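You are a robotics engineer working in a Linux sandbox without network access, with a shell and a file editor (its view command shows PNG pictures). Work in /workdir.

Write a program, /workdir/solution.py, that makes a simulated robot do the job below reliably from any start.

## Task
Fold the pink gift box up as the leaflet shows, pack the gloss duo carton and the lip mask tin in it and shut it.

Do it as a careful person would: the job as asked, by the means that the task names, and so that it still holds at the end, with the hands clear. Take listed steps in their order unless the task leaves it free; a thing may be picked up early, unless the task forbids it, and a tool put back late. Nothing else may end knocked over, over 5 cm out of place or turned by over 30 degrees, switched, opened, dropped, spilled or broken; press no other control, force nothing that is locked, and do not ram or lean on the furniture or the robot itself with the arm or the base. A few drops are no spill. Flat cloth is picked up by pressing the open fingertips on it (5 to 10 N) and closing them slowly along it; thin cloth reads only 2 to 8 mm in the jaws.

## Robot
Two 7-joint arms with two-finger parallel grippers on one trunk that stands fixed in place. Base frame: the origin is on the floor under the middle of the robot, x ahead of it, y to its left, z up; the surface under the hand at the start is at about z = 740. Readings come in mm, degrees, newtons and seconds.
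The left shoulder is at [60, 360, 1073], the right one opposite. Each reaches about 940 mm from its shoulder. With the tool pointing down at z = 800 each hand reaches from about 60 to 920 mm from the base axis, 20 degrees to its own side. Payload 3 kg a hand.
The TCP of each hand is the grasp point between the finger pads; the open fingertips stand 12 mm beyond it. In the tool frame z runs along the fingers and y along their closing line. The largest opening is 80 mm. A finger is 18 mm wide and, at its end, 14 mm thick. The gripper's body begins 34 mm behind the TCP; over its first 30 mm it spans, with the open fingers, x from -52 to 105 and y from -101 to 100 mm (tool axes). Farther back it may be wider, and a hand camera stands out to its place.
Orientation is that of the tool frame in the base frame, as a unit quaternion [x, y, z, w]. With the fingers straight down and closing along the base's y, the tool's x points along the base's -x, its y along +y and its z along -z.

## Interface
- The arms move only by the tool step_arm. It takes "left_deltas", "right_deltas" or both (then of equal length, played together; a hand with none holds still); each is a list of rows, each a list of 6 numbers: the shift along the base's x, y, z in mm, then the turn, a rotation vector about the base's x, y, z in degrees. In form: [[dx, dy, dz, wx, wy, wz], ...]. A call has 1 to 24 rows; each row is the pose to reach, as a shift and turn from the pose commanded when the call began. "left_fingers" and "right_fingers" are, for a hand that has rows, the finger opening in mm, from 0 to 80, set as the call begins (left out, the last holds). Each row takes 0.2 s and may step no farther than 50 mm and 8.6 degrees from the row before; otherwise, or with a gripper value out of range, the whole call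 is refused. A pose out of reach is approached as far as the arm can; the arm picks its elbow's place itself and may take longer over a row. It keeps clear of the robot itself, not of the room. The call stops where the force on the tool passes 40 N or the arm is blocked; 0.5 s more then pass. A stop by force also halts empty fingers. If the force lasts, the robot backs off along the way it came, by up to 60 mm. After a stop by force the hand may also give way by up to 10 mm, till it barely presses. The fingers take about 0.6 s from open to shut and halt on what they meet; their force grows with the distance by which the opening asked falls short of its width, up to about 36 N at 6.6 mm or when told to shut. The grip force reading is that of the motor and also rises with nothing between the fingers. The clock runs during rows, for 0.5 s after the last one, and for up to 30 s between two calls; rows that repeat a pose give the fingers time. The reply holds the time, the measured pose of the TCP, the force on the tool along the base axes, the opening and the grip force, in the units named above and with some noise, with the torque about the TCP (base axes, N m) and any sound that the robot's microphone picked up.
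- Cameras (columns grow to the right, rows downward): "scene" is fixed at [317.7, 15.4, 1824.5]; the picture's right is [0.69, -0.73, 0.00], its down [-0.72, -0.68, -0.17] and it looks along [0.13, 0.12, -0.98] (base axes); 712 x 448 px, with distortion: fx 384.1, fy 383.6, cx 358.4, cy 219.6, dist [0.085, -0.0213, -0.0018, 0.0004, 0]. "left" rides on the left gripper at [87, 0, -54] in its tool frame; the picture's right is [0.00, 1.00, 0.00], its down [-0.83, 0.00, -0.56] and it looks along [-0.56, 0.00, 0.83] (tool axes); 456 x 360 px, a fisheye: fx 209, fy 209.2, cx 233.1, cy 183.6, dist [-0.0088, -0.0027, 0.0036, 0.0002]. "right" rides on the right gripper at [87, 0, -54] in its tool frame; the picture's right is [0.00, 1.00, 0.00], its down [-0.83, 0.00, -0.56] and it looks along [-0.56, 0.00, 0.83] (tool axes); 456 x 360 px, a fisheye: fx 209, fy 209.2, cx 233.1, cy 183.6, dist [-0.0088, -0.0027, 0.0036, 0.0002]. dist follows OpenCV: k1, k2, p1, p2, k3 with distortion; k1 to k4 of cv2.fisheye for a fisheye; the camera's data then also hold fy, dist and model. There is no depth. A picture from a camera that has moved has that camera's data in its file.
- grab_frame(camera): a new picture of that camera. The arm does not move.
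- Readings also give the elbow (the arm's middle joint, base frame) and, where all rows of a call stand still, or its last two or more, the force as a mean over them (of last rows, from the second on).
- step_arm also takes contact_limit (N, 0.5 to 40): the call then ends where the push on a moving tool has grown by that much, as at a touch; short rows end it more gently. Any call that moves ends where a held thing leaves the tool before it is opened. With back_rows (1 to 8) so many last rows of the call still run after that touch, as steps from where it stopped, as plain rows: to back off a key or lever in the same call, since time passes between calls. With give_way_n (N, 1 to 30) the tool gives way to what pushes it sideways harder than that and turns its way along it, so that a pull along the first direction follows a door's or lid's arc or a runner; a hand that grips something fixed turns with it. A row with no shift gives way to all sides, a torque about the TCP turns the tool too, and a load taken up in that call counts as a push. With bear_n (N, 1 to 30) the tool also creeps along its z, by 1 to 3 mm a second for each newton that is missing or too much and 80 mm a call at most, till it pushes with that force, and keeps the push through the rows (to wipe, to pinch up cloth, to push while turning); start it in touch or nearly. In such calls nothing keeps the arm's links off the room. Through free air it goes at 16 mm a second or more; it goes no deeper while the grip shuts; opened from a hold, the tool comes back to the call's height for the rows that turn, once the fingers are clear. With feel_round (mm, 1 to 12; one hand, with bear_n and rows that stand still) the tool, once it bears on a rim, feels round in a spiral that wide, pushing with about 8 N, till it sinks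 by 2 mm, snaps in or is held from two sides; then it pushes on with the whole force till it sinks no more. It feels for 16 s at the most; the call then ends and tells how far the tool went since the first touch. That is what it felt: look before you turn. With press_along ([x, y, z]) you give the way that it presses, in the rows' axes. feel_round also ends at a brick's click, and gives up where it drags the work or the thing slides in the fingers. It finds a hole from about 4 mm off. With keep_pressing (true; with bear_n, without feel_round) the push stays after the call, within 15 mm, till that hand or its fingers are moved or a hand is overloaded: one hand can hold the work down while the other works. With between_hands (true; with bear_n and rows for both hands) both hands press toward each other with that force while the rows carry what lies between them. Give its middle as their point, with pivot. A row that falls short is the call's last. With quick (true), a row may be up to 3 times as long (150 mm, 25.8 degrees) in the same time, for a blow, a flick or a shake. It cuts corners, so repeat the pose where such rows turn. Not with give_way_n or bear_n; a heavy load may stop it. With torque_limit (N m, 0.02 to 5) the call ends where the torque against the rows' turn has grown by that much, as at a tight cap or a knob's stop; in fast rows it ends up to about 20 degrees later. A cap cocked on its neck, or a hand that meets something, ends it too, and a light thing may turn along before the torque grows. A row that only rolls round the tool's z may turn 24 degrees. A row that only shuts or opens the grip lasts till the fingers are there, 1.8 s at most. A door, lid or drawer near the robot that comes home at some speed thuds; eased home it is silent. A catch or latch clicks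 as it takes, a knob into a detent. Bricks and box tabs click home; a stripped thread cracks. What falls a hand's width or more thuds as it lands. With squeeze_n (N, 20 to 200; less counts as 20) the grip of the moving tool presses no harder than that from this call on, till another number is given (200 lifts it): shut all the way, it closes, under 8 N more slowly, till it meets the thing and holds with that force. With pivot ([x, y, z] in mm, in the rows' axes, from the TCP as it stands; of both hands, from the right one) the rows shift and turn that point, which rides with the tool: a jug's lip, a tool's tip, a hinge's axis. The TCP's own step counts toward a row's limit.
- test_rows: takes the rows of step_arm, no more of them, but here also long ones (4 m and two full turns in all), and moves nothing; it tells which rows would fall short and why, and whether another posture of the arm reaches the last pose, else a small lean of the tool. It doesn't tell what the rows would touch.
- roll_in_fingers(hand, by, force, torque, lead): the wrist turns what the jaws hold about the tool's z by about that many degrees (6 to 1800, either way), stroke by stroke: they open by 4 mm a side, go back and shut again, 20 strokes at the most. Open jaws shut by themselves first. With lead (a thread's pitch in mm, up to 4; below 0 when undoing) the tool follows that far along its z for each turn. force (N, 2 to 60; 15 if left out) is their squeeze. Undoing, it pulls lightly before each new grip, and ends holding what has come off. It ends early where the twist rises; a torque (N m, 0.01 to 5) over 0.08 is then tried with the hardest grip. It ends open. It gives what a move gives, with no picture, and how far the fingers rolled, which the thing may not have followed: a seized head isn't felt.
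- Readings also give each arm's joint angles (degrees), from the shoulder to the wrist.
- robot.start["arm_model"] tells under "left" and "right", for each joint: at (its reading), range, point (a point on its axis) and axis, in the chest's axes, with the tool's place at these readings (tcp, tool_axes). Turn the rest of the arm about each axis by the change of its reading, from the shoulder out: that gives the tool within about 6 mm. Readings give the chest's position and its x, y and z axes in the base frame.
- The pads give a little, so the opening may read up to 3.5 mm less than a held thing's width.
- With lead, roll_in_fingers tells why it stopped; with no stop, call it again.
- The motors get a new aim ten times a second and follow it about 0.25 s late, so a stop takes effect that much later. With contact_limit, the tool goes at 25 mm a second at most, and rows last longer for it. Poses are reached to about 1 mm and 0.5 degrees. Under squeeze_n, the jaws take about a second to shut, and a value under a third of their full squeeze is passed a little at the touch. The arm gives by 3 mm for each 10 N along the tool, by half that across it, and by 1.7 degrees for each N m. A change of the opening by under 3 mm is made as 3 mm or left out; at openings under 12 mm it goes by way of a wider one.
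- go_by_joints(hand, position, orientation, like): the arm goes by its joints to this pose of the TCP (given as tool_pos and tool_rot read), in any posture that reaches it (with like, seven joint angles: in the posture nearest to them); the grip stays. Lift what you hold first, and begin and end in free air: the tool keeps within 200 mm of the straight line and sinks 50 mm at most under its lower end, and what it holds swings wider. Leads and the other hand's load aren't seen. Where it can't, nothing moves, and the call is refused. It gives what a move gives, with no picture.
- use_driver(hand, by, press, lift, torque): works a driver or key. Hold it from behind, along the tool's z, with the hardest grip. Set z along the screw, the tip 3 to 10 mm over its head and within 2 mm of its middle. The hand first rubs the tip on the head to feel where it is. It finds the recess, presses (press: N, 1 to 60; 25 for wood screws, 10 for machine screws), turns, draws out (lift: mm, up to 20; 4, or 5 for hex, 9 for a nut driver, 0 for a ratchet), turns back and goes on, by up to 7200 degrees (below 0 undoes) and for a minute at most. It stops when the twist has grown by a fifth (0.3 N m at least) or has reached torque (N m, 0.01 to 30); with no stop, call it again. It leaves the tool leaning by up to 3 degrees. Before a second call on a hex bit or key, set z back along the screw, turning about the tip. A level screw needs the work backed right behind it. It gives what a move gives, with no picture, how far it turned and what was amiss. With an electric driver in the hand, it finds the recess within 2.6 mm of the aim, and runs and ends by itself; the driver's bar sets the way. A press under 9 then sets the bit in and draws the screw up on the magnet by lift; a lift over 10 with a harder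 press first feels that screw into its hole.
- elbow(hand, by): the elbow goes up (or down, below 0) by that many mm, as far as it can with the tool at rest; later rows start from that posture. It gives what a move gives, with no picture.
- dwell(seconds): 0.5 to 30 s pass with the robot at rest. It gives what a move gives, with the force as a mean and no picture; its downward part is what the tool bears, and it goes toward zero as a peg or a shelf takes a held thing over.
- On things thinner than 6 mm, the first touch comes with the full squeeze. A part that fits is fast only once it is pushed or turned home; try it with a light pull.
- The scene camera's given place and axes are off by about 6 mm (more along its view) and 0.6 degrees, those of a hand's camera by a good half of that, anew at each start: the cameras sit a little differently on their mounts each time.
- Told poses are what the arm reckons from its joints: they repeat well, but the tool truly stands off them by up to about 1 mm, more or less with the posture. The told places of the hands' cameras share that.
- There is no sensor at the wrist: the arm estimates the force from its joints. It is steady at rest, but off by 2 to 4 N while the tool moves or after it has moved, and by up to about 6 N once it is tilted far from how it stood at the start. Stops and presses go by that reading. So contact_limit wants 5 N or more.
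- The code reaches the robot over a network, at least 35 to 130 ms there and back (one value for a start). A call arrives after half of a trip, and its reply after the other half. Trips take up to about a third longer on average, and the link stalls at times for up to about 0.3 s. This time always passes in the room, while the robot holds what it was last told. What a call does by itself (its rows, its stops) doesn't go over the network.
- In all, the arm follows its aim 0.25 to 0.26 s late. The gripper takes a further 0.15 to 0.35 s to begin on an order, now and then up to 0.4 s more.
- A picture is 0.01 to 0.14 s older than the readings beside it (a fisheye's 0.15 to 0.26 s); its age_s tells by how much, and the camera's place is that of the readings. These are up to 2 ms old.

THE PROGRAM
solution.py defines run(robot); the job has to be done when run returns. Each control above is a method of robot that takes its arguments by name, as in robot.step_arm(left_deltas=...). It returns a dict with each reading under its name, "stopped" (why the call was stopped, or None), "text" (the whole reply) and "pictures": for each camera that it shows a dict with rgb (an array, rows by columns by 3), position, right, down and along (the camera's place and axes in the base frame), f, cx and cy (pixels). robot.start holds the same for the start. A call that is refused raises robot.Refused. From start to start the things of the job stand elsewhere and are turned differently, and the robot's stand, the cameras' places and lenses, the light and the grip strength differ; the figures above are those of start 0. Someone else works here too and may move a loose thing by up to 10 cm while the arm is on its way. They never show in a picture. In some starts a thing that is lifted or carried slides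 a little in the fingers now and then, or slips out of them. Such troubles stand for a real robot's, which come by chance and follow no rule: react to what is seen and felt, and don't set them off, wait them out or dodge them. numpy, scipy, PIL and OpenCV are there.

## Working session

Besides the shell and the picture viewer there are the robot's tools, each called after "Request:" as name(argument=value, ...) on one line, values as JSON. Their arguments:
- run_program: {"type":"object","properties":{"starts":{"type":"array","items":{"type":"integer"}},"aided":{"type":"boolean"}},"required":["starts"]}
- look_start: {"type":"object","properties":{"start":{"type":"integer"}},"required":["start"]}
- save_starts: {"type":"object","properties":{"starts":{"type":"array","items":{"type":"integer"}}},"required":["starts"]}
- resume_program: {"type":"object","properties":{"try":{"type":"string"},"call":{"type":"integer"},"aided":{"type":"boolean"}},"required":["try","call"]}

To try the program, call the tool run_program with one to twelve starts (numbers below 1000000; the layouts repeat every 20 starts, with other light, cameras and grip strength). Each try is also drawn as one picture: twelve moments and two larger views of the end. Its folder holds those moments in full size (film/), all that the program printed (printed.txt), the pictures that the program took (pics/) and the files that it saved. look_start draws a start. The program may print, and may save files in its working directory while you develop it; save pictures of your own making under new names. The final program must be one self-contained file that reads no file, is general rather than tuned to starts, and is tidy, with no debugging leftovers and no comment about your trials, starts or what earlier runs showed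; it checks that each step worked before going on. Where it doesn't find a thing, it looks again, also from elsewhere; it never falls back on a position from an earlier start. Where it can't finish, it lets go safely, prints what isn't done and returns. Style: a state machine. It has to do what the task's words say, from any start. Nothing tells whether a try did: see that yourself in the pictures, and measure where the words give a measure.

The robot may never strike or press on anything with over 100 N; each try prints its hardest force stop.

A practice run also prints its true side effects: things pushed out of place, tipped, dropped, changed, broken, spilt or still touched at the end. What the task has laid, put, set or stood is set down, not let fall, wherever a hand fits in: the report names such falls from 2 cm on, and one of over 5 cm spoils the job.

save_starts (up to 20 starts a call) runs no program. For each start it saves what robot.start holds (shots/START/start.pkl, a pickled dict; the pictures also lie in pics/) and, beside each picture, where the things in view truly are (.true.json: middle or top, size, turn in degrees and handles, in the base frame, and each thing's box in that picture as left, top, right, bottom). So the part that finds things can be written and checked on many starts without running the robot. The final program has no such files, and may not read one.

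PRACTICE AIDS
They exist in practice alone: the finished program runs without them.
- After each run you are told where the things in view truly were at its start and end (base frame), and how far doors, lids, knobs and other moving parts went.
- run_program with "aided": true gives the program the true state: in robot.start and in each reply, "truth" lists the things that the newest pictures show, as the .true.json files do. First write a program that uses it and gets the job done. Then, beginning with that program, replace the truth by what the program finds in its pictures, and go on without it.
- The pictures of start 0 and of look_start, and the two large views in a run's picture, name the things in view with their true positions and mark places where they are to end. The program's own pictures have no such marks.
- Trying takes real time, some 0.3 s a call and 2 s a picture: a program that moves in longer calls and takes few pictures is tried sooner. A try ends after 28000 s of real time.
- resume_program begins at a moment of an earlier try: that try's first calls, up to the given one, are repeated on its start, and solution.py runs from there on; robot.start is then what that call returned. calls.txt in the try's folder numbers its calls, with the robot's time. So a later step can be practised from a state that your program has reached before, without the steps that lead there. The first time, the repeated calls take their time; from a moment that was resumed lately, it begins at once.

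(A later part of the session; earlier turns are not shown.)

```bash
cd /workdir && cat src/g_job.py
```

```text
# ---------------------------------------------------------------- the job

EDGE_MARGIN = 158.0
LEAFLET_MARGIN = 212.0
WORKROOM = 335.0
SURVEYS = ((370, 290, -250), (300, 150, -380), (440, 420, -120), (330, 330, -200))
MOST_TRIES = 5
MOST_TROUBLES = 25


class Job(Bench):
    """The state machine. Each state sees whether its step is done; if so it names the next state,
    if not it does the step, looks at the result and names itself."""

    def __init__(self, robot):
        super().__init__(robot)
        self.step = self.survey
        self.tries = Counter()
        self.locked = False
        self.packed = []

    def begin(self, step, expected=(), most=MOST_TRIES):
        """Count a try at a step, and note which folds it should change. Returns the number of earlier tries."""
        self.step = step
        if self.astray():
            raise Trouble("the box is away from its station")
        self.expected = dict(expected)
        self.tries[step.__name__] += 1
        if self.tries[step.__name__] > most:
            raise GiveUp(f"it did not come about in {most} tries")
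        return self.tries[step.__name__] - 1

    def survey(self):
        """Find the blank, the goods and the free part of the table, and set the cameras right on the blank."""
        x, *ys = SURVEYS[self.begin(self.survey)]
        self.arms.move({hand: [camera_at((x, y, TABLE_Z + 440), (1, 0, 0), 15)] for hand, y in zip(HANDS, ys)},
                       dict.fromkeys(HANDS, 0), settle=2, leeway=150)
        views = self.look()
        edge, self.box = find_table_edge(views), Box(500, 0, 90)
        if edge is None or find_box(self.box, views) < 0.35:
            raise Trouble("the table's edge or the blank is not to be seen")
        for good in GOODS:
            place = good.find(views[HANDS.index(good.hand)])
            if place:
                self.places[good.name] = place.centre
        x, y, _ = self.box.world((0, (INNER_EDGE + FLAP_EDGE) / 2, 0))
        for dx, dy, z, sideways, tilt in (-150, 180, 265, 0, 25), (-70, 200, 150, 0, 20), (30, 230, 165, 1, 0), (30, 250, 265, 1, -11):
            ways = {hand: [camera_at((max(x + dx, 360), y + e * dy, TABLE_Z + z), (1 - sideways, e * sideways, 0), tilt)]
                    for hand, e in zip(HANDS, (1, -1))}
            self.arms.move(ways, dict.fromkeys(HANDS, 80), settle=2, leeway=150)
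            views += self.look()
        if refine(self.box, views, reaches=(10, 6, 3, 2.5, 2.5), mounts=self.mounts) < 0.85:
            raise Trouble("the pictures of the blank do not agree")
        self.arms.errors = {hand: np.r_[mount[6:], 0] for hand, mount in self.mounts.items()}
        self.arms.take_bearings(HANDS)
        self.choose_station(edge, find_leaflet_foot(views, edge[:, 0].mean() + 290))
        return self.clear_goods

    def choose_station(self, edge, foot):
        """Where the blank is best folded: square to the table, clear of the robot and of the leaflet."""
        facing = 1 if self.box.axes[1, 1] > 0 else -1
        self.front, self.rear = HANDS[::facing]
        nearest = edge[abs(edge[:, 1]) < 300, 0].max() + EDGE_MARGIN
        farthest = nearest if foot is None else foot[abs(foot[:, 1]) < 200, 0].min(initial=np.inf) - LEAFLET_MARGIN
        self.station = Box(max(nearest, min(farthest, 520)), 30 * facing, 90 * facing)

    def clear_goods(self):
        """Set the goods out of the room that the hands need."""
        self.begin(self.clear_goods, most=8)
        for good in GOODS:
            place = self.find_good(good)
            end, v = self.end_of(good.hand), self.station.local(np.r_[place.centre, TABLE_Z])[1]
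            if end * v < WORKROOM + good.width / 2 + (good.length - good.width) / 2 * abs(sin(place.heading or 0)):
                spot = self.station.world((15, end * (WORKROOM + good.width / 2 + 15), 0))
                self.pick(good, place)
                self.carry(good, [(Place(spot[:2], 0), 14)])
                self.set_down(good)
                return self.clear_goods
        self.inspect()
        return self.at_station(self.start_sides)

    def at_station(self, step, shift=(0, 0)):
        """Go on with a step once the box is at its station, which moves by the shift."""
        self.station.pose[:2] = self.station.world((*shift, 0))[:2]
        self.step = step
        return self.move_box

    def move_box(self):
        if (self.box.offset_from(self.station) < np.add((6, 13), 1.5 * self.tries["move_box"])).all():
            self.tries["move_box"] = 0
            return self.step
        self.tries["move_box"] += 1
        if self.tries["move_box"] > 2 * MOST_TRIES:
            raise GiveUp("the box does not follow the fingers")
        if self.locked:
            self.draw_tray()
        else:
            self.drag()
        self.inspect()
        return self.move_box

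    def start_sides(self):
        flat = self.box.short_of(10, SIDES)
        if not flat:
            return self.fold_sides
        self.begin(self.start_sides, dict.fromkeys(flat, 20))
        self.break_flanks(flat, 0, 91, 46)
        self.inspect()
        return self.start_sides

    def fold_sides(self):
        low = self.box.short_of(76, SIDES)
        if not low:
            return self.fold_back_ears
        again = self.begin(self.fold_sides, dict.fromkeys(low, 83))
        self.hold(self.front, 0, 114, 18)
        for _, e in low[::-1]:
            self.fold_flank(e, 10, 91, 46, 157 + 5 * again)
        self.inspect()
        return self.fold_sides

    def fold_ears(self, step, ears, hand, holder):
        again = self.begin(step, dict.fromkeys(ears + SIDES, 85))
        self.hold(holder, 0, 114 if holder == self.front else -122)
        for kind, e in ears:
            self.fold_ear(hand, e, max(0, self.box.folds[kind, e] - 5), 155 + 5 * again)
            self.straighten_side(hand, e)
        self.inspect()
        return step

    def fold_back_ears(self):
        ears = self.box.short_of(70, BACK_EARS)
        return self.fold_ears(self.fold_back_ears, ears, self.rear, self.front) if ears else self.fold_front_ears

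    def fold_front_ears(self):
        ears = self.box.short_of(70, FRONT_EARS)
        return self.fold_ears(self.fold_front_ears, ears, self.front, self.rear) if ears else self.start_roll

    def start_roll(self):
        """Break the crease at the front wall's top by pushing in on the blank's end and lifting it."""
        def pad(v, z, lean):
            return self.in_line((0, v, z), lean, ahead=20)

        if self.box.folds["top"] > 9:
            return self.crease_roll
        again = self.begin(self.start_roll, {"front": 0, "top": 17, "inner": 3})
        arms, front, edge = self.arms, self.front, 178
        self.hold(self.rear, 0, -122)
        arms.move({front: [pad(edge + 10, 80, 5), pad(edge + 8, 8, 5)]}, {front: 40})
        arms.move({front: [pad(edge + 5, -1, 5)]}, step=2, settle=1)
        arms.move({front: [pad(edge - 5 - again, -1, 5)]}, step=1.5, settle=1)
        arms.move({front: [pad(edge - 6.3 - again, 3, 1)]}, step=1.5, settle=1)
        arms.move({front: [pad(123 - again + 48 * cos(a), 48 * sin(a), a / 3) for a in range(10, 56, 5)]}, step=5, settle=5)
        arms.move({front: [pad(edge + 4, 34, 18), pad(edge + 15, 80, 10)]}, step=10)
        self.inspect()
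        return self.start_roll

    def crease_roll(self):
        """Fold the inner wall back over the front wall, so that it stays standing."""
        if self.box.folds["top"] > 62:
            return self.raise_front
        again = self.begin(self.crease_roll, {"front": 0, "top": 77, "inner": 4})
        self.hold(self.rear, 0, -122)
        self.fold_over(self.front, lambda v, z: self.in_line((0, v, z), 15, ahead=30), 129, 50, 15, 150 + 5 * again)
        self.inspect()
        return self.crease_roll

    def raise_front(self):
        """Take the standing inner wall between the fingers and carry the front wall up by it."""
        def grip(front, inner, push=0, beyond=13):
            reach = 45 - push
            point = 0, END_HINGE + reach * cos(front) + beyond * cos(inner - 3), 1.5 + reach * sin(front) + beyond * sin(inner - 3)
            return self.in_line(point, 90 - inner)

        if self.box.folds["front"] > 30:
            return self.lock_front
        self.begin(self.raise_front, {"front": 44, "top": 65})
        arms, front = self.arms, self.front
        self.hold(self.rear, 0, -122)
        arms.move({front: [grip(0, 83, beyond=65)]}, {front: 50})
        arms.move({front: [grip(0, 83)]}, step=10)
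        if arms.set_fingers(front, 0) > 8:
            raise Trouble("the fingers do not close on the inner wall")
        arms.move({front: [grip(0, 83, 7)]}, step=2, settle=1)
        arms.move({front: [grip(a, min(83 + a, 118), 7 - a / 15) for a in range(10, 100, 10)]}, step=4, twist=4)
        arms.wait(2)
        arms.set_fingers(front, 80)
        arms.move({front: [self.in_line((0, 90, 75), -15), self.in_line((0, 110, 110))]}, step=15)
        self.inspect()
        return self.raise_front

    def lock_front(self):
        """Push the front wall upright, roll the inner wall over the ears and pinch its tabs home."""
        def pad(v, z, lean, opening):
            return self.in_line((0, v, z), lean, ahead=opening / 2)

        if self.locked:
            self.box.folds.update({"front": 89, "top": 83, "inner": 96, **dict.fromkeys(FRONT_EARS, 90)})
            return self.at_station(self.start_wings, (0, 140))
        self.begin(self.lock_front, {"front": 89, "top": 82, "inner": 97, **dict.fromkeys(SIDES, 89)})
        arms, front = self.arms, self.front
        self.hold(self.rear, 0, -122)
        arms.move({front: [pad(175, 90, 35, 50), pad(170, 32, 35, 50)]}, {front: 50}, step=20)
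        arms.move({front: [pad(84, 32, 35, 50), pad(82, 33, 35, 50)]}, step=5, settle=1)
        arms.move({front: [pad(83, 34, 35, 42)]}, {front: 42}, settle=3)
        arms.move({front: [pad(83, 34, 3, 42), pad(83, 30, 0, 42), pad(83, 20, 0, 42)]}, step=3, twist=3, settle=1)
        arms.move({front: [self.in_line((0, 72, 20))]}, step=3)
        arms.set_fingers(front, 26)
        arms.move({front: [self.in_line((0, 71, 15)), self.in_line((0, 71, 7)), self.in_line((0, 73, 7))]}, step=2, settle=1)
        pinched = arms.set_fingers(front, 0, settle=8)
        for lean in [8, 10] + [12] * 16:
            if arms.clicks < 2:
                rocked = self.in_line((0, 73, 7), lean) if pinched > 10.5 else self.in_line((0, 78, 7), -lean)
                arms.move({front: [rocked]}, {front: 0}, twist=2, settle=2)
                arms.move({front: [self.in_line((0, 77, 7))]}, {front: 0}, twist=2, settle=2)
                pinched = arms.opening(front)
        if pinched > 16:
            self.expected.update(front=52, top=72, inner=40)
        arms.set_fingers(front, 40)
        self.inspect()
        self.locked = arms.clicks >= 2 and self.box.folds["front"] > 82
        return self.lock_front

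    def start_wings(self):
        flat = self.box.short_of(10, WINGS)
        if not flat:
            return self.fold_wings
        self.begin(self.start_wings, dict.fromkeys(flat, 20))
        self.break_flanks(flat, -216, 87, 35)
        self.inspect()
        return self.start_wings

    def fold_wings(self):
        low = self.box.short_of(88, WINGS)
        if not low:
            return self.fold_flap
        again = self.begin(self.fold_wings, dict.fromkeys(low, 94))
        self.hold(self.front, 0, -150, 18, 33)
        for _, e in low[::-1]:
            self.fold_flank(e, -240, 87, 35, 172 + 3 * again)
        self.inspect()
        return self.fold_wings

    def fold_flap(self):
        """Crease the flap no farther than upright: its spring is what will hold the lid shut."""
        def nose(v, z):
            return self.abreast(rear, (-30, v, z), 42, top=9)

        def on_lid(height):
            return self.abreast(front, (45, -195, 2 * HALF_CARD + height), 30)

        if self.box.folds["flap"] > 35:
            return self.at_station(self.start_back, (55, 0))
        again = self.begin(self.fold_flap, {"flap": 52})
        arms, front, rear = self.arms, self.front, self.rear
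        self.slip_under_lid(-30, -298 + 2 * again, 0)
        arms.move({front: [arms.aims[front]] * 5 + [shifted(arms.aims[front], 80 * UP)]}, {front: 40})
        arms.move({front: [self.abreast(front, (45, -100, 110), 30), on_lid(70)]}, {front: 0})
        self.press(front, on_lid, 18)
        self.confirm(HANDS, {"flap": 30})
        arms.move({rear: [nose(FLAP_HINGE - 1 - 26 * cos(a) - 2.5 * sin(a), 26 * sin(a)) for a in np.linspace(55, 105, 5)]}, step=5)
        arms.wait(4)
        arms.move({rear: [nose(-305, 26), nose(-320, 80)]}, step=8)
        self.inspect()
        return self.fold_flap

    def start_back(self):
        """Raise the lid part way, short of the arm that holds the tray, so that it stays off the table."""
        if self.box.folds["back"] > 12:
            return self.pack
        self.begin(self.start_back, {"back": 26, "flap": 52})
        arms, rear = self.arms, self.rear
        self.slip_under_lid(0, -268, 40)
        arms.move({rear: [self.under_lid(a) for a in np.linspace(10, 72, 8)]}, step=15)
        arms.wait(5)
        arms.move({rear: [self.under_lid(a) for a in np.linspace(72, 21, 7)] + [self.behind_lid(21)]}, step=20)
        arms.set_fingers(self.front, 40)
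        self.inspect()
        return self.start_back

    def pack(self):
        """Carry each good low over the table to the tray, lift it over the wall and set it down inside."""
        def stops(*points):
            across = wrap(self.box.pose[2] - 90, 180)
            return [(Place(self.box.world((u, v, 0))[:2], across + heading), height) for u, v, heading, height in points]

        waiting = [good for good in GOODS if good.name not in self.packed]
        if not waiting:
            return self.bend_lid
        self.begin(self.pack, most=10)
        good = waiting[0]
        place = self.find_good(good)
        if self.lies_clear(good, place):
            self.packed.append(good.name)
            self.inspect()
            return self.pack
        u, v, _ = self.box.local(np.r_[place.centre, TABLE_Z])
        spot = self.end_of(good.hand) * good.offset, -3, good.heading
        if abs(u) < SIDE_HINGE and abs(v) < END_HINGE:
            self.pick(good, place, good.width + 18, good.heading)
        else:
            self.pick(good, place)
            if good.hand == self.rear and u > -140:
                self.carry(good, stops((-162, -370, 0, 14)))
            self.carry(good, stops((spot[0], 162, good.heading, 14) if good.hand == self.front else (-162, -3, 0, 14)))
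            self.confirm([hand for hand in HANDS if hand != good.hand])
        self.arms.move({good.hand: [shifted(self.arms.aims[good.hand], UP * (WALL + 2))]}, step=25)
        self.carry(good, stops((*spot, WALL + 16), (*spot, 22)))
        self.set_down(good, 2 * HALF_CARD)
        return self.pack

    def bend_lid(self):
        """Swing the back wall up against the ears and crease the lid over it."""
        def pushing(b):
            lean = 62 - b / 3
            off = HALF_CARD + 9 * abs(sin(lean - 90 + b))
            return self.abreast(rear, (0, -END_HINGE + 130 * sin(b) - off * cos(b), WALL + 130 * cos(b) + off * sin(b)), lean, top=0)

        if self.box.folds["lid"] > 22:
            return self.shut_lid
        self.begin(self.bend_lid, {"back": 50, "lid": 36})
        arms, rear, start = self.arms, self.rear, self.box.folds["back"] - 5
        self.steady_front()
        arms.move({rear: [self.behind_lid(start, 50), self.behind_lid(start)]}, {rear: 40})
        arms.move({rear: [self.under_lid(a) for a in np.linspace(start, 94, 10)] + [pushing(b) for b in range(12, 67, 6)]}, step=15)
        arms.wait(3)
        arms.move({rear: [pushing(b) for b in (50, 35, 20, 5, -10)] + [self.abreast(rear, (0, -170, 200), 30)]}, step=20)
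        self.inspect()
        return self.bend_lid

    def shut_lid(self):
        """Tuck the flap in, unless it is in already, and press the lid home."""
        def way_off(b):
            return [shifted(self.straddle(b), self.box.axes @ shift) for shift in ((0, -6, 5), (0, -30, 80))]

        folds = self.box.folds
        if folds["back"] > 80 and folds["back"] + folds["lid"] > 172:
            return None
        if folds["lid"] < 22:
            return self.bend_lid
        self.begin(self.shut_lid, {"back": 88, "lid": 94, "flap": 85})
        arms, rear = self.arms, self.rear
        if self.flap_is_in():
            arms.move({rear: way_off(80)[::-1]}, {rear: 80}, step=15)
        else:
            self.steady_front()
            self.lower_lid()
            self.tuck_flap()
        arms.move({rear: [self.straddle(b) for b in (86, 89, 91)]}, step=3, settle=1)
        arms.wait(5)
        arms.move({rear: way_off(91)}, step=15)
        self.inspect()
        return self.shut_lid

    def flap_is_in(self):
        """The lid springs back up unless the flap holds it."""
        return self.box.folds["back"] + self.box.folds["lid"] > 155

    def astray(self):
        """Whether the box lies too far from its station for the step in hand."""
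        if self.step in (self.survey, self.clear_goods) or self.flap_is_in():
            return False
        return (self.box.offset_from(self.station) > (25, 45)).any()

    def recover(self):
        """Let go, look at the box afresh, and take up the step that was cut short."""
        self.let_go()
        for hand in HANDS:
            with suppress(Trouble):
                self.arms.unwind(hand)
        if not self.station:
            return self.survey
        self.inspect()
        return self.move_box if self.astray() else self.step

    def run(self):
        state, troubles = self.step, 0
        while state:
            try:
                state = state()
            except Trouble as trouble:
                print(f"Trouble at '{self.step.__name__}': {trouble}")
                troubles += 1
                if troubles > MOST_TROUBLES:
                    raise GiveUp(str(trouble)) from trouble
                state = self.recover


def run(robot):
    job = Job(robot)
    try:
        job.run()
    except (GiveUp, ArithmeticError, ValueError, cv2.error) as reason:
        print(f"Not done: '{job.step.__name__}' and the steps after it; {reason}")
        with suppress(Trouble):
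            job.let_go()
```

```bash
cd /workdir && cat src/c_view.py src/d_find.py
```

```text
# ---------------------------------------------------------------- pictures

def hand_boxes(opening, with_camera):
    """Boxes (low and high corner, tool frame) that enclose a hand."""
    gap = opening / 2
    boxes = [((-36, -106, -110), (36, 106, -31))]
    for inner, outer, x, z in ((gap - 2, gap + 18, 12, (-12, 14)), (gap + 2, gap + 48, 16, (-36, -8))):
        boxes += [((-x, inner, z[0]), (x, outer, z[1])), ((-x, -outer, z[0]), (x, -inner, z[1]))]
    if with_camera:
        boxes += [((-58, -30, -120), (112, 30, -36)), ((-80, -80, -350), (80, 80, -110))]
    return np.array(boxes, float)


class View:
    """A hand camera's picture, with its colours measured against the grey of the table."""

    def __init__(self, hand, picture, hands, mount):
        self.hand, self.picture = hand, picture
        self.hands = [(p, r.as_matrix(), hand_boxes(w, h != hand)) for h, (p, r, w) in hands.items()]
        self.aim(mount)
        rgb = cv2.GaussianBlur(picture["rgb"].astype(np.float32), (0, 0), 0.7) + 4
        red, blue = np.log(rgb[..., 0] / rgb[..., 1]), np.log(rgb[..., 2] / rgb[..., 1])
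        grey = (rgb[..., 1] > 60) & (np.hypot(red, blue) < 0.22)
        red0, blue0 = (np.median(red[grey]), np.median(blue[grey])) if grey.any() else (0.0, 0.0)
        self.red, self.blue = red - red0, blue - blue0
        self.light = np.log(rgb.mean(2))
        hue = np.clip((self.blue + 0.2) / 0.12, 0, 1) * np.clip((0.55 - self.blue) / 0.15, 0, 1)
        self.pink = np.clip((self.red - 0.08) / 0.16, 0, 1) * hue
        self.rose = (rgb[..., 0] * math.exp(-red0) - rgb[..., 1]) * hue

    def aim(self, mount):
        """Correct the given camera by a shift and a turn in its own axes, and by its arm's error in x and y."""
        axes = np.column_stack([self.picture[k] for k in ("right", "down", "along")])
        self.eye = np.asarray(self.picture["position"]) + axes @ mount[:3] + np.r_[mount[6:], 0]
        self.axes = axes @ cv2.Rodrigues(np.radians(mount[3:6]))[0]

    def project(self, points):
        c, k = self.picture, self.picture["dist"]
        ray = (points - self.eye) @ self.axes
        radius = np.hypot(ray[..., 0], ray[..., 1]) + 1e-9
        angle = np.arctan2(radius, ray[..., 2])
        a2 = angle * angle
        scale = angle * (1 + a2 * (k[0] + a2 * (k[1] + a2 * (k[2] + a2 * k[3])))) / radius
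        return ray[..., :2] * scale[..., None] * [c["f"], c["fy"]] + [c["cx"], c["cy"]]

    def in_frame(self, pixels):
        size = np.array(self.light.shape[::-1])
        return (abs(pixels - size / 2) < size / 2 - 5).all(-1) & (np.linalg.norm(pixels - size / 2, axis=-1) < 0.47 * size[0])

    def sees(self, points):
        """Which points lie in the picture and not behind a hand."""
        seen = self.in_frame(self.project(points))
        for position, R, boxes in self.hands:
            start, rays = (self.eye - position) @ R, (points - self.eye) @ R + 1e-9
            for low, high in boxes:
                a, b = (low - start) / rays, (high - start) / rays
                enter, leave = np.minimum(a, b).max(-1), np.maximum(a, b).min(-1)
                seen &= (enter > leave) | (leave < 0) | (enter > 1)
        return seen

    @cached_property
    def evidence(self):
        """For each pixel, whether it speaks for the card or against it; 0 where a hand is in the way."""
        c = self.picture
        offsets = (grid(*map(np.arange, self.pink.shape))[..., ::-1] - [c["cx"], c["cy"]]) / c["f"]
        angle = np.linalg.norm(offsets[::2, ::2], axis=-1, keepdims=True)
        rays = np.concatenate([unit(offsets[::2, ::2]) * np.sin(angle), np.cos(angle)], -1) @ self.axes.T
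        reach = (self.eye[2] - TABLE_Z) / np.maximum(-rays[..., 2:], 0.3)
        seen = cv2.resize(np.uint8(self.sees(self.eye + reach * rays)), self.pink.shape[::-1])
        return (self.pink - 0.5) * seen

    @staticmethod
    def read(image, pixels):
        flat = pixels.reshape(-1, 2).astype(np.float32)
        rows = np.resize(flat, (len(flat) // 1024 + 1, 1024, 2)) if len(flat) else np.zeros((1, 1, 2), np.float32)
        values = cv2.remap(image.astype(np.float32, copy=False), rows, None, cv2.INTER_LINEAR)
        return values.ravel()[:len(flat)].reshape(pixels.shape[:-1])

    def at(self, image, points):
        return self.read(image, self.project(points))


# ---------------------------------------------------------------- fitting the box to pictures

MOUNT_SPREAD = [3, 3, 5, 0.35, 0.35, 0.35, 0.7, 0.7]

Edges = namedtuple("Edges", "name flat pixels normals open_behind beyond")


def visible_edges(frames, view, names):
    """Points of the panels' rims that show as edges, each with a step outward in the picture.

    A step is a pixel or, seen from close by, about a millimetre."""
    found = []
    for name in names:
        R, t = frames[name]
        rim = PANELS[name].rim
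        flat, outward, is_cut = rim[:, :3].copy(), rim[:, 3:6] @ R.T, rim[:, 6] > 0
        rays = unit(flat @ R.T + t - view.eye)
        facing = -rays @ R[:, 2]
        flat[:, 2] += HALF_CARD * np.sign(facing) * is_cut
        along = np.cross(R[:, 2], outward)
        across = unit(np.cross(rays, along))
        across *= np.sign((across * outward).sum(1))[:, None]
        flat += HALF_CARD * (across @ R) * ~is_cut[:, None]
        points = flat @ R.T + t
        beyond = points + 4 * across
        distance = np.linalg.norm(points - view.eye, axis=1)
        behind = (first_hit(frames, view.eye, beyond, name) - 1) * distance
        keep = (abs(facing) > 0.1) & (first_hit(frames, view.eye, points - across, name) > 1 - 2 / distance)
        keep &= (np.isinf(behind) | (is_cut & (behind > 8))) & view.sees(beyond) & view.sees(points - 3 * across)
        if keep.any():
            points, along, beyond = points[keep], along[keep], beyond[keep]
            pixels = view.project(points)
            normals = unit((view.project(points + along) - pixels)[:, ::-1] * [1, -1])
            normals *= np.sign(((view.project(beyond) - pixels) * normals).sum(1))[:, None]
            normals *= np.maximum(1, 1.1 * view.picture["f"] / distance[keep])[:, None]
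            found.append(Edges(name, flat[keep], pixels, normals, np.isinf(behind[keep]), beyond))
    return found


def contrast(view, edges, reach):
    """How much the card's colour falls off across each edge, at offsets up to reach steps."""
    offsets = np.arange(-reach - 1.5, reach + 1.6, 0.5)
    rose = view.read(view.rose, edges.pixels[:, None] + offsets[:, None] * edges.normals[:, None])
    fall = (rose[:, :-6] - rose[:, 6:]) / np.maximum(rose.max(1, keepdims=True), 8)
    return offsets[3:-3], np.where(edges.open_behind[:, None], fall, abs(fall))


def locate_edges(view, edges, reach):
    """For each edge point, the offset in steps at which the picture has it, and a weight."""
    offsets, fall = contrast(view, edges, reach)
    best = (fall * (1 - 0.3 * (offsets / reach) ** 2)).argmax(1)
    strength = fall[np.arange(len(fall)), best]
    peak = np.maximum(fall - 0.6 * strength[:, None], 0) * (abs(offsets - offsets[best, None]) <= 1.5)
    weight = np.clip((strength - 0.12) / 0.25, 0, 1) * (abs(offsets[best]) < reach)
    return peak @ offsets / (peak.sum(1) + 1e-9), weight * np.where(edges.open_behind, 1, 0.3)


def refine(box, views, creases=(), reaches=(8, 5, 3, 2.5), mounts=None):
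    """Fit the box's pose, the given creases and, if given, the camera mounts to the edges seen.

    Returns the share of the box's outline that the pictures bear out."""
    creases, hands = list(creases), list(mounts or ())
    spread = np.r_[np.array([0.8, 0.8, 0.3]) * (30 if hands else 1), [4] * len(creases), MOUNT_SPREAD * len(hands)]
    values = np.concatenate([box.pose, [box.folds[c] for c in creases]] + [mounts[h] for h in hands])
    prior = np.r_[values[:3 + len(creases)], np.zeros(len(MOUNT_SPREAD) * len(hands))]

    def apply(values):
        box.pose = values[:3].copy()
        box.folds.update(zip(creases, values[3:]))
        for hand, mount in zip(hands, values[3 + len(creases):].reshape(-1, len(MOUNT_SPREAD))):
            mounts[hand] = mount.copy()
        for view in views if hands else ():
            view.aim(mounts[view.hand])
        return box.frames()

    def across(frames):
        return np.concatenate([(view.project(e.flat @ frames[e.name][0].T + frames[e.name][1]) * e.normals).sum(1)
                               / (e.normals ** 2).sum(1) for view, e in seen])

    for reach in reaches:
        frames = apply(values)
        seen = [(view, e) for view in views for e in visible_edges(frames, view, PANELS)]
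        outline = np.concatenate([e.open_behind for _, e in seen] + [[]]) > 0
        if outline.sum() < 30:
            return 0.0
        offsets, weights = map(np.concatenate, zip(*(locate_edges(view, e, reach) for view, e in seen)))
        here = across(frames)
        slopes = np.column_stack([(across(apply(values + step)) - here) / 0.05 for step in 0.05 * np.eye(len(values))])
        change = np.zeros(len(values))
        for scale in np.geomspace(reach, max(0.6, reach / 6), 5):
            misses = offsets - slopes @ change
            weighted = slopes.T * weights / (1 + (misses / scale) ** 2) ** 2
            change = np.linalg.solve(weighted @ slopes + np.diag(spread ** -2.0),
                                     weighted @ offsets + (prior - values) / spread ** 2)
        values = values + change
    apply(values)
    return float(((abs(offsets - slopes @ change) < 1.5) & (weights > 0.3))[outline].mean())


def agreement(box, views, names):
    """How well the pictures bear out the box's silhouette and the edges of the named panels."""
    frames, score = box.frames(), 0.0
    for view in views:
        mask = np.zeros(view.pink.shape, np.uint8)
        for name, (R, t) in frames.items():
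            cv2.fillPoly(mask, [np.int32(16 * view.project(PANELS[name].contour @ R.T + t))], 1, shift=4)
        score += (view.evidence * mask).sum() / 8
        for edges in visible_edges(frames, view, names):
            score += (np.minimum(contrast(view, edges, 1)[1].max(1), 0.5) - 0.2).sum()
    return score


def scan_crease(box, views, crease):
    """Set one crease to the angle that suits the pictures best."""
    carried = [crease]
    carried += (name for name in CREASES if PANELS[name].parent in carried)
    expected = box.folds[crease]

    def score(angle):
        box.folds[crease] = angle
        return agreement(box, views, carried) - min(abs(angle - expected), 30) / 10

    coarse = max(np.r_[expected, np.arange(0, 125, 6)], key=score)
    box.folds[crease] = max(coarse + np.arange(-4, 5, 2), key=score)


def fit(box, views, creases=()):
    """Measure the box's pose and the given creases. Returns the share of its outline that is borne out."""
    share = refine(box, views)
    for _ in range(3 if creases else 0):
        before = dict(box.folds)
        for crease in sorted(creases, key=CREASES.index):
            scan_crease(box, views, crease)
        share = refine(box, views, creases, (4, 3, 2.5))
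        if max(abs(box.folds[crease] - before[crease]) for crease in creases) < 8:
            break
    if 0.3 < share < 0.85:
        raised = [crease for crease in CREASES if crease in creases or box.folds[crease] > 8]
        share = refine(box, views, raised, (4, 3, 2.5))
    return share


# ---------------------------------------------------------------- finding things on the table

CELL = 5.0
TABLE = grid(np.arange(0, 1100, CELL), np.arange(-850, 950, CELL), [TABLE_Z])[:, :, 0]
GOOD_HEIGHT = 19.0
CARTON_LENGTH, CARTON_WIDTH, TIN_WIDTH = 115.0, 48.0, 52.0

Place = namedtuple("Place", "centre heading")


def search(box, views, headings):
    """Put the box where, of all places and these headings, its shadow best covers the pink."""
    evidence = [np.float32((view.at(view.pink, TABLE) - 0.5) * view.sees(TABLE)) for view in views]
    evidence = [cv2.copyMakeBorder(image, *[70] * 4, cv2.BORDER_CONSTANT) for image in evidence]
    patch = (box.origin + grid(*[CELL * np.arange(-70, 71)] * 2, [0])).reshape(-1, 3)
    best = -np.inf, box.pose
    for heading in headings:
        frames = Box(*box.pose[:2], heading, box.folds).frames()
        shadows = [np.float32(first_hit(frames, view.eye, patch) < 1).reshape(141, 141) for view in views]
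        score = sum(cv2.matchTemplate(image, shadow, cv2.TM_CCORR) for image, shadow in zip(evidence, shadows))
        if score.max() > best[0]:
            best = score.max(), np.r_[TABLE[np.unravel_index(score.argmax(), score.shape)][:2], heading]
    box.pose = best[1]


def find_box(box, views, most_turn=180):
    """Find the box anywhere in view. Returns the share of its outline that is borne out."""
    search(box, views, box.pose[2] + np.arange(-most_turn, most_turn + 1, 10))
    search(box, views, box.pose[2] + np.arange(-8, 9, 2))
    return refine(box, views, reaches=(10, 6, 4, 2.5, 2.5))


def follow_box(box, views, expected, thorough):
    """The box as it now is, with the expected folds measured; None if the pictures do not bear it out."""
    def guesses():
        for moved in (False, True):
            for folds in ({**box.folds, **expected}, box.folds) if expected else (box.folds,):
                guess = Box(*box.pose, folds)
                if moved:
                    find_box(guess, views, 40)
                yield guess, [crease for crease in expected if crease != "inner"]
        pose, folds = (best or box).pose, (best or box).folds
        for bend in (20, -20, 40) if thorough and folds["back"] > 8 else ():
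            yield Box(*pose, {**folds, "back": folds["back"] - 0.7 * bend, "lid": folds["lid"] + bend}), ["back", "lid", "flap"]

    best, least = None, 0.5
    for candidate, creases in guesses():
        share = fit(candidate, views, creases)
        if share > least:
            best, least = candidate, share + 0.1
        if least > 0.95:
            break
    return best


def lines_across(starts, most_slant):
    """Points along straight lines over the table, by slant, by x at y = 0, and by y."""
    slants = np.tan(np.radians(np.arange(-most_slant, most_slant + 0.1, 1.0)))
    slant, start, y = np.moveaxis(grid(slants, starts, np.arange(-350, 450, 10.0)), -1, 0)
    return np.stack([start + slant * y, y, np.full_like(y, TABLE_Z)], -1)


def find_table_edge(views):
    """Points along the table's near edge, where the dark floor ends; None if it does not show."""
    lines, steps, counts = lines_across(np.arange(170, 560, 2.0), 12), 0, 1
    for view in views:
        light, seen = np.exp(view.at(view.light, lines)), view.in_frame(view.project(lines))
        step = np.minimum((light[:, 4:] - light[:, :-4]) / np.percentile(light, 80), 0.5)
        steps, counts = steps + (step * seen[:, 2:-2]).sum(-1), counts + seen[:, 2:-2].sum(-1)
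    score = steps / counts
    return lines[:, 2:-2][np.unravel_index(score.argmax(), score.shape)] if score.max() > 0.12 else None


def find_leaflet_foot(views, nearest):
    """Points along the dark line on which the leaflet stands; None if it does not show."""
    lines, darks, counts = lines_across(np.arange(nearest, nearest + 300, 4.0), 22), 0, 1e-9
    for view in views:
        dark = cv2.morphologyEx(view.light, cv2.MORPH_BLACKHAT, np.ones((7, 7))) * (view.pink < 0.5)
        seen = view.sees(lines)
        darks, counts = darks + np.minimum(view.at(dark, lines), 0.12) * seen, counts + seen
    marked = darks / counts > 0.05
    score = (darks / counts * marked).sum(-1)
    best = np.unravel_index(score.argmax(), score.shape)
    return lines[best][marked[best]] if marked[best].sum() > 20 else None


def find_carton(view):
    """The blue patch of the carton's size that shows both at its foot's and at its top's height."""
    coarse = (view.at(view.blue, TABLE + [0, 0, GOOD_HEIGHT / 2]) > 0.45) & view.sees(TABLE)
    density = cv2.blur(np.float32(coarse), (13, 13))
    patch = TABLE[np.unravel_index(density.argmax(), density.shape)] + grid(*[np.arange(-125, 126.0)] * 2, [0])[:, :, 0]
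    blue = np.minimum(*(view.at(view.blue, patch + [0, 0, z]) for z in (1, GOOD_HEIGHT))) * view.sees(patch)
    for least in (0.42, 0.3, 0.2, 0.55):
        mask = cv2.morphologyEx(np.uint8(blue > least), cv2.MORPH_CLOSE, np.ones((9, 9)))
        count, labels, stats, _ = cv2.connectedComponentsWithStats(mask)
        if count > 1:
            spots = patch[labels == 1 + stats[1:, cv2.CC_STAT_AREA].argmax(), :2]
            centre, (a, b), angle = cv2.minAreaRect(np.float32(spots))
            if abs(max(a, b) - CARTON_LENGTH) < 12 and abs(min(a, b) - CARTON_WIDTH) < 10:
                return Place(np.array(centre), wrap(angle if a > b else angle + 90, 180))
    return None


def find_tin(view):
    """The pale disc of the tin's size, darker all round, with pink print in its middle."""
    rays = np.array([(cos(a), sin(a), 0) for a in range(0, 360, 15)])
    centres = TABLE[view.sees(TABLE)] + [0, 0, GOOD_HEIGHT]
    middle, inner, outer = (view.project(centres[:, None] + radius * rays) for radius in (7, 19, TIN_WIDTH / 2 + 4))
    step = np.clip(view.read(view.light, inner) - view.read(view.light, outer), -0.2, 0.4)
    red = view.read(view.red, inner)
    tint = np.hypot(red, view.read(view.blue, inner)).mean(1)
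    printed = view.read(view.red, middle).mean(1) - red.mean(1)
    score = (step.mean(1) - 0.7 * step.std(1) - np.maximum(tint - 0.1, 0)) * np.clip(printed / 0.04, 0, 1)
    if score.max() < 0.11:
        return None
    centre = centres[score.argmax()]
    radii = np.arange(TIN_WIDTH / 2 - 8, TIN_WIDTH / 2 + 8, 0.5)
    for _ in range(3):
        light = view.at(view.light, centre + radii[:, None, None] * rays)
        rim = radii[2:-2][(light[:-4] - light[4:]).argmax(0)]
        kept = abs(rim - np.median(rim)) < 5
        centre[:2] += np.linalg.lstsq(np.c_[rays[kept, :2], np.ones(kept.sum())], rim[kept], rcond=None)[0][:2]
    return Place(centre[:2], None)
```

```bash
cd /workdir && cat dev.py; echo ------; tail -80 exp.py; echo -----; cat looks.py; cat ed.py; cat dbg.py
```

```text
"""development wrapper: logs truth beside the estimates, stores views and states"""
import pickle, numpy as np, time, traceback
import core as C
np.set_printoptions(precision=1, suppress=True, linewidth=200)
SHORT={'front':'F','top':'T','inner':'I','back':'B','lid':'L','flap':'P','side':'s','front ear':'fe','back ear':'be','wing':'w'}
def I(v): return '('+','.join(str(int(round(x))) for x in v)+')'
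def short(c): return SHORT[c] if isinstance(c,str) else SHORT[c[0]]+('n' if c[1]<0 else 'f')
RANGE=np.array([[-164.0, 164.0], [-99.0, 99.0], [-164.0, 164.0], [6.0, 174.0], [-164.0, 164.0], [-33.0, 179.0], [-209.0, 119.0]])
OUT=[]
def say(*a):
    OUT.append(' '.join(map(str,a)))
    if ECHO: print(*a)
ECHO=True
class Proxy:
    def __init__(s,robot,n0=0):
        s.r=robot; s.n=n0; s.start=robot.start; s.Refused=robot.Refused; s.truth={}; s.note(robot.start); s.loud=False; s.last=robot.start; s.joints=[]; s.job=None
    def note(s,r):
        for t in r.get('truth') or []: s.truth[t['name']]=t
    def __getattr__(s,name):
        f=getattr(s.r,name)
        def g(**k):
            r=f(**k); s.n+=1; s.note(r)
            if name!='grab_frame':
                for h in C.HANDS:
                    q=np.array(r[h+'_joint angles']); rg=RANGE; m=np.minimum(q-rg[:,0],rg[:,1]-q)
                    d=np.linalg.norm(np.subtract(r[h+'_tool_pos'],s.last[h+'_tool_pos'])); de=np.linalg.norm(np.subtract(r[h+'_elbow'],s.last[h+'_elbow']))
                    if (m.min()<3 and d>20) or de>d+150: say(f'   j{s.n} {h[0]}',I(q),f'm{m.min():.0f} elbow {de:.0f} tool {d:.0f}')
                    s.joints.append((s.n,h,q,r[h+'_tool_pos'],r[h+'_elbow'],r[h+'_force']))
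                s.last=r
            ex=[l for l in r['text'].split('\n') if not l.startswith(('clock','left_','right_','chest','left joints allow','right joints allow','stops so far','head pan')) and 'as much as was asked' not in l]
            if name=='grab_frame': ex=[l for l in ex if 'heard' in l]
            if ex: say('   #',s.n,[l[:100].replace('; the commanded pose is now the me','') for l in ex])
            if s.loud and name!='grab_frame': s.job.status()
            return r
        return g
def true_box(T):
    b=T['pink gift box']; box=C.Box(*b['centre'][:2],C.wrap(b['yaw']+270))
    far='left' if box.axes[1,1]>0 else 'right'; near='right' if far=='left' else 'left'
    for c in C.CREASES:
        if isinstance(c,str): n={'front':'front wall','top':'wall top','inner':'inner wall','back':'back wall','lid':'lid','flap':'lid flap'}[c]
        else: n=(far if c[1]>0 else near)+' '+{'wing':'lid wing'}.get(c[0],c[0])
        box.folds[c]=T.get('pink gift box '+n,{}).get('now',0.0)
    return box
class Dev(C.Job):
    watch=(); stop=None; log=None; loud=(); now=None
    def status(s):
        o=f'     {s.arms.robot.n}'
        r=s.arms.robot.last
        for h,t in ((s.front,'F'),(s.rear,'L')):
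            if np.abs(np.subtract(r[h+'_tool_pos'],getattr(s,'_p'+h,0))).max()<0.7 and np.abs(np.subtract(r[h+'_force'],getattr(s,'_f'+h,0))).max()<3 and abs(r[h+'_gripper_width']-getattr(s,'_w'+h,0))<1: continue
            setattr(s,'_p'+h,r[h+'_tool_pos']); setattr(s,'_f'+h,r[h+'_force']); setattr(s,'_w'+h,r[h+'_gripper_width'])
            p=np.array(r[h+'_tool_pos'])+C.Rotation.from_quat(r[h+'_tool_rot']).apply([0,0,12])
            o+=f" {t} {I(s.box.local(p))} {I(np.array(r[h+'_force'])@s.box.axes)} w{r[h+'_gripper_width']:.0f} g{r[h+'_grasp_force']:.0f}"
        if s.watch and (not isinstance(s.watch,dict) or s.now in s.watch):
            P=s.arms.robot; W=s.watch[s.now] if isinstance(s.watch,dict) else s.watch
            for cam in ('scene',s.rear if any(k in str(W) for k in ('back','flap','lid','wing')) else s.front): P.grab_frame(camera=cam)
            tb=true_box(P.truth); o+=' '+' '.join(f'{short(c)}={tb.folds[c]:.0f}' for c in W)+f" {I(s.box.local(tb.origin)[:2])} t{P.truth['pink gift box']['tilt']}"
        say(o)
    def look(s,hands=C.HANDS):
        views=super().look(hands); P=s.arms.robot
        st={h:(s.arms.pose(h)[0],s.arms.pose(h)[1].as_quat(),s.arms.opening(h)) for h in C.HANDS}
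        s.log.append(dict(n=P.n,state=s.now,before=(s.box.pose.copy(),dict(s.box.folds)),expected=None,creases=[],mounts=dict(s.mounts),views=[(v.hand,v.picture,st) for v in views],
            goods={g.name:P.truth.get(g.name) for g in C.GOODS}))
        return views
    def track(s,views,expected=None,thorough=False):
        P=s.arms.robot; aided='truth' in P.start; creases=list(expected or ()); rec=s.log[-1]; rec.update(expected=dict(expected or {}),creases=creases)
        if aided: tb=true_box(P.truth); rec['truth']=(tb.pose,tb.folds)
        t=time.process_time(); moved=super().track(views,expected,thorough); t=time.process_time()-t; rec['after']=(s.box.pose.copy(),dict(s.box.folds))
        slow=f' {t:.0f}s' if t>2.5 or (t>1 and not creases) else ''
        if aided:
            e=s.box.pose-tb.pose; e[2]=C.wrap(e[2])
            if creases or abs(e).max()>2.5 or slow or moved>5: say(f'  {P.n} err{e} moved {moved:.0f}',' '.join(f'{short(c)}={s.box.folds[c]:.0f}/{tb.folds[c]:.0f}' for c in C.CREASES if c in creases or abs(tb.folds[c]-s.box.folds[c])>9)+slow)
        elif creases or moved>5 or slow: say(f'  {P.n} moved {moved:.0f}',' '.join(f'{short(c)}={s.box.folds[c]:.0f}' for c in creases)+slow)
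        return moved
    def enter(s,state):
        P=s.arms.robot; new=s.now!=state.__name__; s.now=state.__name__; P.loud=s.now in s.loud
        if new: say(f"[{P.n}] t={s.arms.reply['clock']:.0f} {s.now}",I(s.box.pose))
        d={k:v for k,v in s.__dict__.items() if k not in('arms','log','stop','loud','saved','watch','step')}
        s.saved[P.n]=pickle.dumps((d,{h:(a[0],a[1].as_quat()) for h,a in s.arms.aims.items()},P.truth,s.arms.clicks,s.step.__name__,s.arms.errors))
        if s.stop and s.now in s.stop.split(): raise SystemExit
        try: return state()
        except C.Trouble as e: say(f'!! {P.n} {s.now}: {str(e)[:110]}',[f.lineno for f in traceback.extract_tb(e.__traceback__)][2:]); s.status(); raise
    def run(s,state=None):
        state,troubles=state or s.survey,0
        while state:
            try: state=s.enter(state)
            except C.Trouble as e:
                print(f"Trouble at '{s.step.__name__}': {str(e)[:90]}"); troubles+=1
                if troubles>8: raise C.GiveUp(str(e))
                state=s.recover
def restore(job,P,src,n):
    d,aims,P.truth,job.arms.clicks,step,job.arms.errors=pickle.loads(pickle.load(open(f'/workdir/runs/{src}/states.pkl','rb'))[n])
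    job.__dict__.update(d); job.step=getattr(job,step); job.arms.aims={h:C.Pose(p,C.Rotation.from_quat(q)) for h,(p,q) in aims.items()}
def run(robot,stop=None,resume=None,loud=(),cls=Dev,state=None,watch=(),echo=True):
    global ECHO; ECHO=echo; OUT.clear()
    P=Proxy(robot,resume[1] if resume else 0); job=cls(P); P.job=job
    job.stop,job.loud,job.log,job.saved=stop,loud,[],{}
    first=None; job.watch=watch
    if resume:
        restore(job,P,*resume); first=getattr(job,state or job.now); job.now=None
    try: job.run(first); print('DONE',P.n)
    except SystemExit: pass
    except Exception as e: print(P.n,repr(e)[:200],[(f.name,f.lineno) for f in traceback.extract_tb(e.__traceback__)][-4:]); job.status()
    finally:
        pickle.dump(job.saved,open('states.pkl','wb')); pickle.dump(job.log,open('looks.pkl','wb')); pickle.dump(P.joints,open('joints.pkl','wb')); open('log.txt','w').write('\n'.join(OUT)+'\n')
------
import dev, numpy as np
from core import *
class X(dev.Dev):
    def tell(self,tag):
        P=self.arms.robot; P.grab_frame(camera=self.front); t=dev.true_box(P.truth); r=P.last; h=self.front
        return f"{tag}:T{t.folds['top']:.1f} I{t.folds['inner']:.1f} F{t.folds['front']:.1f}{dev.I((np.array(r[h+'_force'])@self.box.axes)[1:])}"
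    def start_roll(self):
        def pad(v, z, lean):
            return self.in_line((0, v, z), lean, ahead=20)
        arms, front, edge = self.arms, self.front, 178
        self.hold(self.rear, 0, -122)
        arms.move({front: [pad(edge + 10, 80, 5), pad(edge + 8, 8, 5)]}, {front: 40})
        for name,way in (('old',[(-6.3,3,1),(-7,5.5,2),(-7.7,8.3,3.3),(-8.6,12.4,5)]),
                         ('lean',[(-6,1,5),(-6,2.5,9),(-6.5,4,14),(-7,6,20),(-7.5,9,24),(-8.6,13,26)])):
            arms.move({front: [pad(edge + 5, -1, 5)]}, step=2, settle=1)
            arms.move({front: [pad(edge - 5, -1, 5)]}, step=1.5, settle=1)
            o=[name,self.tell(0)]
            for dv,z,lean in way:
                arms.move({front: [pad(edge + dv, z, lean)]}, step=1.5, twist=2,settle=1); o.append(self.tell(z))
            print(*o)
            arms.move({front: [pad(edge + 8, z, 5)]}, step=5)
        raise SystemExit
-----
import pickle,glob,numpy as np,cv2,sys
import core as C, dev
from dbg import overlay,tile
from scipy.spatial.transform import Rotation
def load(pattern,pred=lambda r:True):
    for f in sorted(sum((glob.glob(f'runs/{p}*/looks.pkl') for p in pattern.split(',')),[])):
        for r in pickle.load(open(f,'rb')):
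            r['run']=f.split('/')[1]
            if pred(r): yield r
def views(r):
    return [C.View(h,p,{a:(b[0],Rotation.from_quat(b[1]),b[2]) for a,b in st.items()},r['mounts'][h]) for h,p,st in r['views']]
def truth(r): return C.Box(*r['truth'][0],r['truth'][1])
def before(r): return C.Box(*r['before'][0],r['before'][1])
def sub(p,*pairs):
    s=open(p).read()
    for a,b in pairs:
        assert s.count(a)==1,(p,a,s.count(a))
        s=s.replace(a,b)
    open(p,'w').write(s)
import pickle,numpy as np,cv2,math
import core as C
np.set_printoptions(precision=2,suppress=True,linewidth=200)
def mkview(d,hand,mount=None):
    o='left' if hand=='right' else 'right'
    return C.View(hand,d,{hand:(*d['tool'],d['w']),o:(*d['other'],d['wo'])},np.zeros(6) if mount is None else mount)
def overlay(box,view,s=2):
    im=cv2.resize(view.picture['rgb'][:,:,::-1],None,fx=s,fy=s,interpolation=cv2.INTER_CUBIC)
    for e in C.visible_edges(box.frames(),view,C.PANELS):
        for p,o in zip(e.pixels,e.open_behind):
            cv2.circle(im,tuple(int(round(x*16)) for x in (p+0.5)*s-0.5),16,(0,255,0) if o else (0,255,255),-1,cv2.LINE_AA,4)
    return im[::-1,::-1].copy()
def tile(ims,cols):
    h=max(i.shape[0] for i in ims); w=max(i.shape[1] for i in ims)
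    ims=[cv2.copyMakeBorder(i,0,h-i.shape[0],0,w-i.shape[1],cv2.BORDER_CONSTANT) for i in ims]
    while len(ims)%cols: ims.append(np.zeros_like(ims[0]))
    cv2.imwrite('/workdir/tmp/m.png',np.vstack([np.hstack(ims[j:j+cols]) for j in range(0,len(ims),cols)]))
```

```bash
cd /workdir && cat runs/082_start34/log.txt | cut -c1-220 | head -70; ls runs | tail -30
```

```text
[0] t=0 survey (0,0,90)
[15] t=16 clear_goods (618,92,120)
[36] t=55 move_box (618,92,120)
[45] t=72 start_sides (554,26,90)
  56 err[-0.6 -1.8 -0.1] moved 12 sn=16/18 sf=18/21
[56] t=88 fold_sides (560,28,91)
  79 err[ 0.1 -1.1 -0.3] moved 1 sn=84/84 sf=82/82
[79] t=132 fold_back_ears (561,28,91)
  102 err[-0.8 -1.6 -0.1] moved 1 sn=84/84 ben=85/85 sf=79/79 bef=84/84
[102] t=179 fold_front_ears (561,28,91)
  127 err[-0.4 -1.2 -0.3] moved 1 sn=85/84 fen=90/86 sf=77/77 fef=88/85
[127] t=228 start_roll (563,28,91)
  143 err[-0.6 -1.8 -0.3] moved 2 F=-2/0 T=1/-1 I=3/-1
  160 err[-0.7 -1.4 -0.3] moved 2 F=-2/0 T=0/-0 I=3/-0
  176 err[-1.1 -1.4 -0.1] moved 2 F=-2/1 T=0/-1 I=3/-1
  192 err[-1.2 -1.9 -0. ] moved 3 F=-3/1 T=1/-1 I=3/-1
  208 err[-0.2 -1.3  0.1] moved 3 F=-1/0 T=-0/-0 I=3/-1
     208 F (30,189,152) (-1,-4,-2) w80 g0 L (29,-252,152) (2,-1,-2) w80 g0
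071_start14
072_start14
073_start3
074_start3
075_start3
076_start208
077_start21
077_start22
078_start24
078_start26
079_start20
079_start22
079_start25
079_start27
079_start29
079_start30
080_start27
081_start27
082_start22
082_start27
082_start31
082_start32
082_start33
082_start34
082_start35
082_start36
082_start37
082_start38
083_start34
084_start34
```

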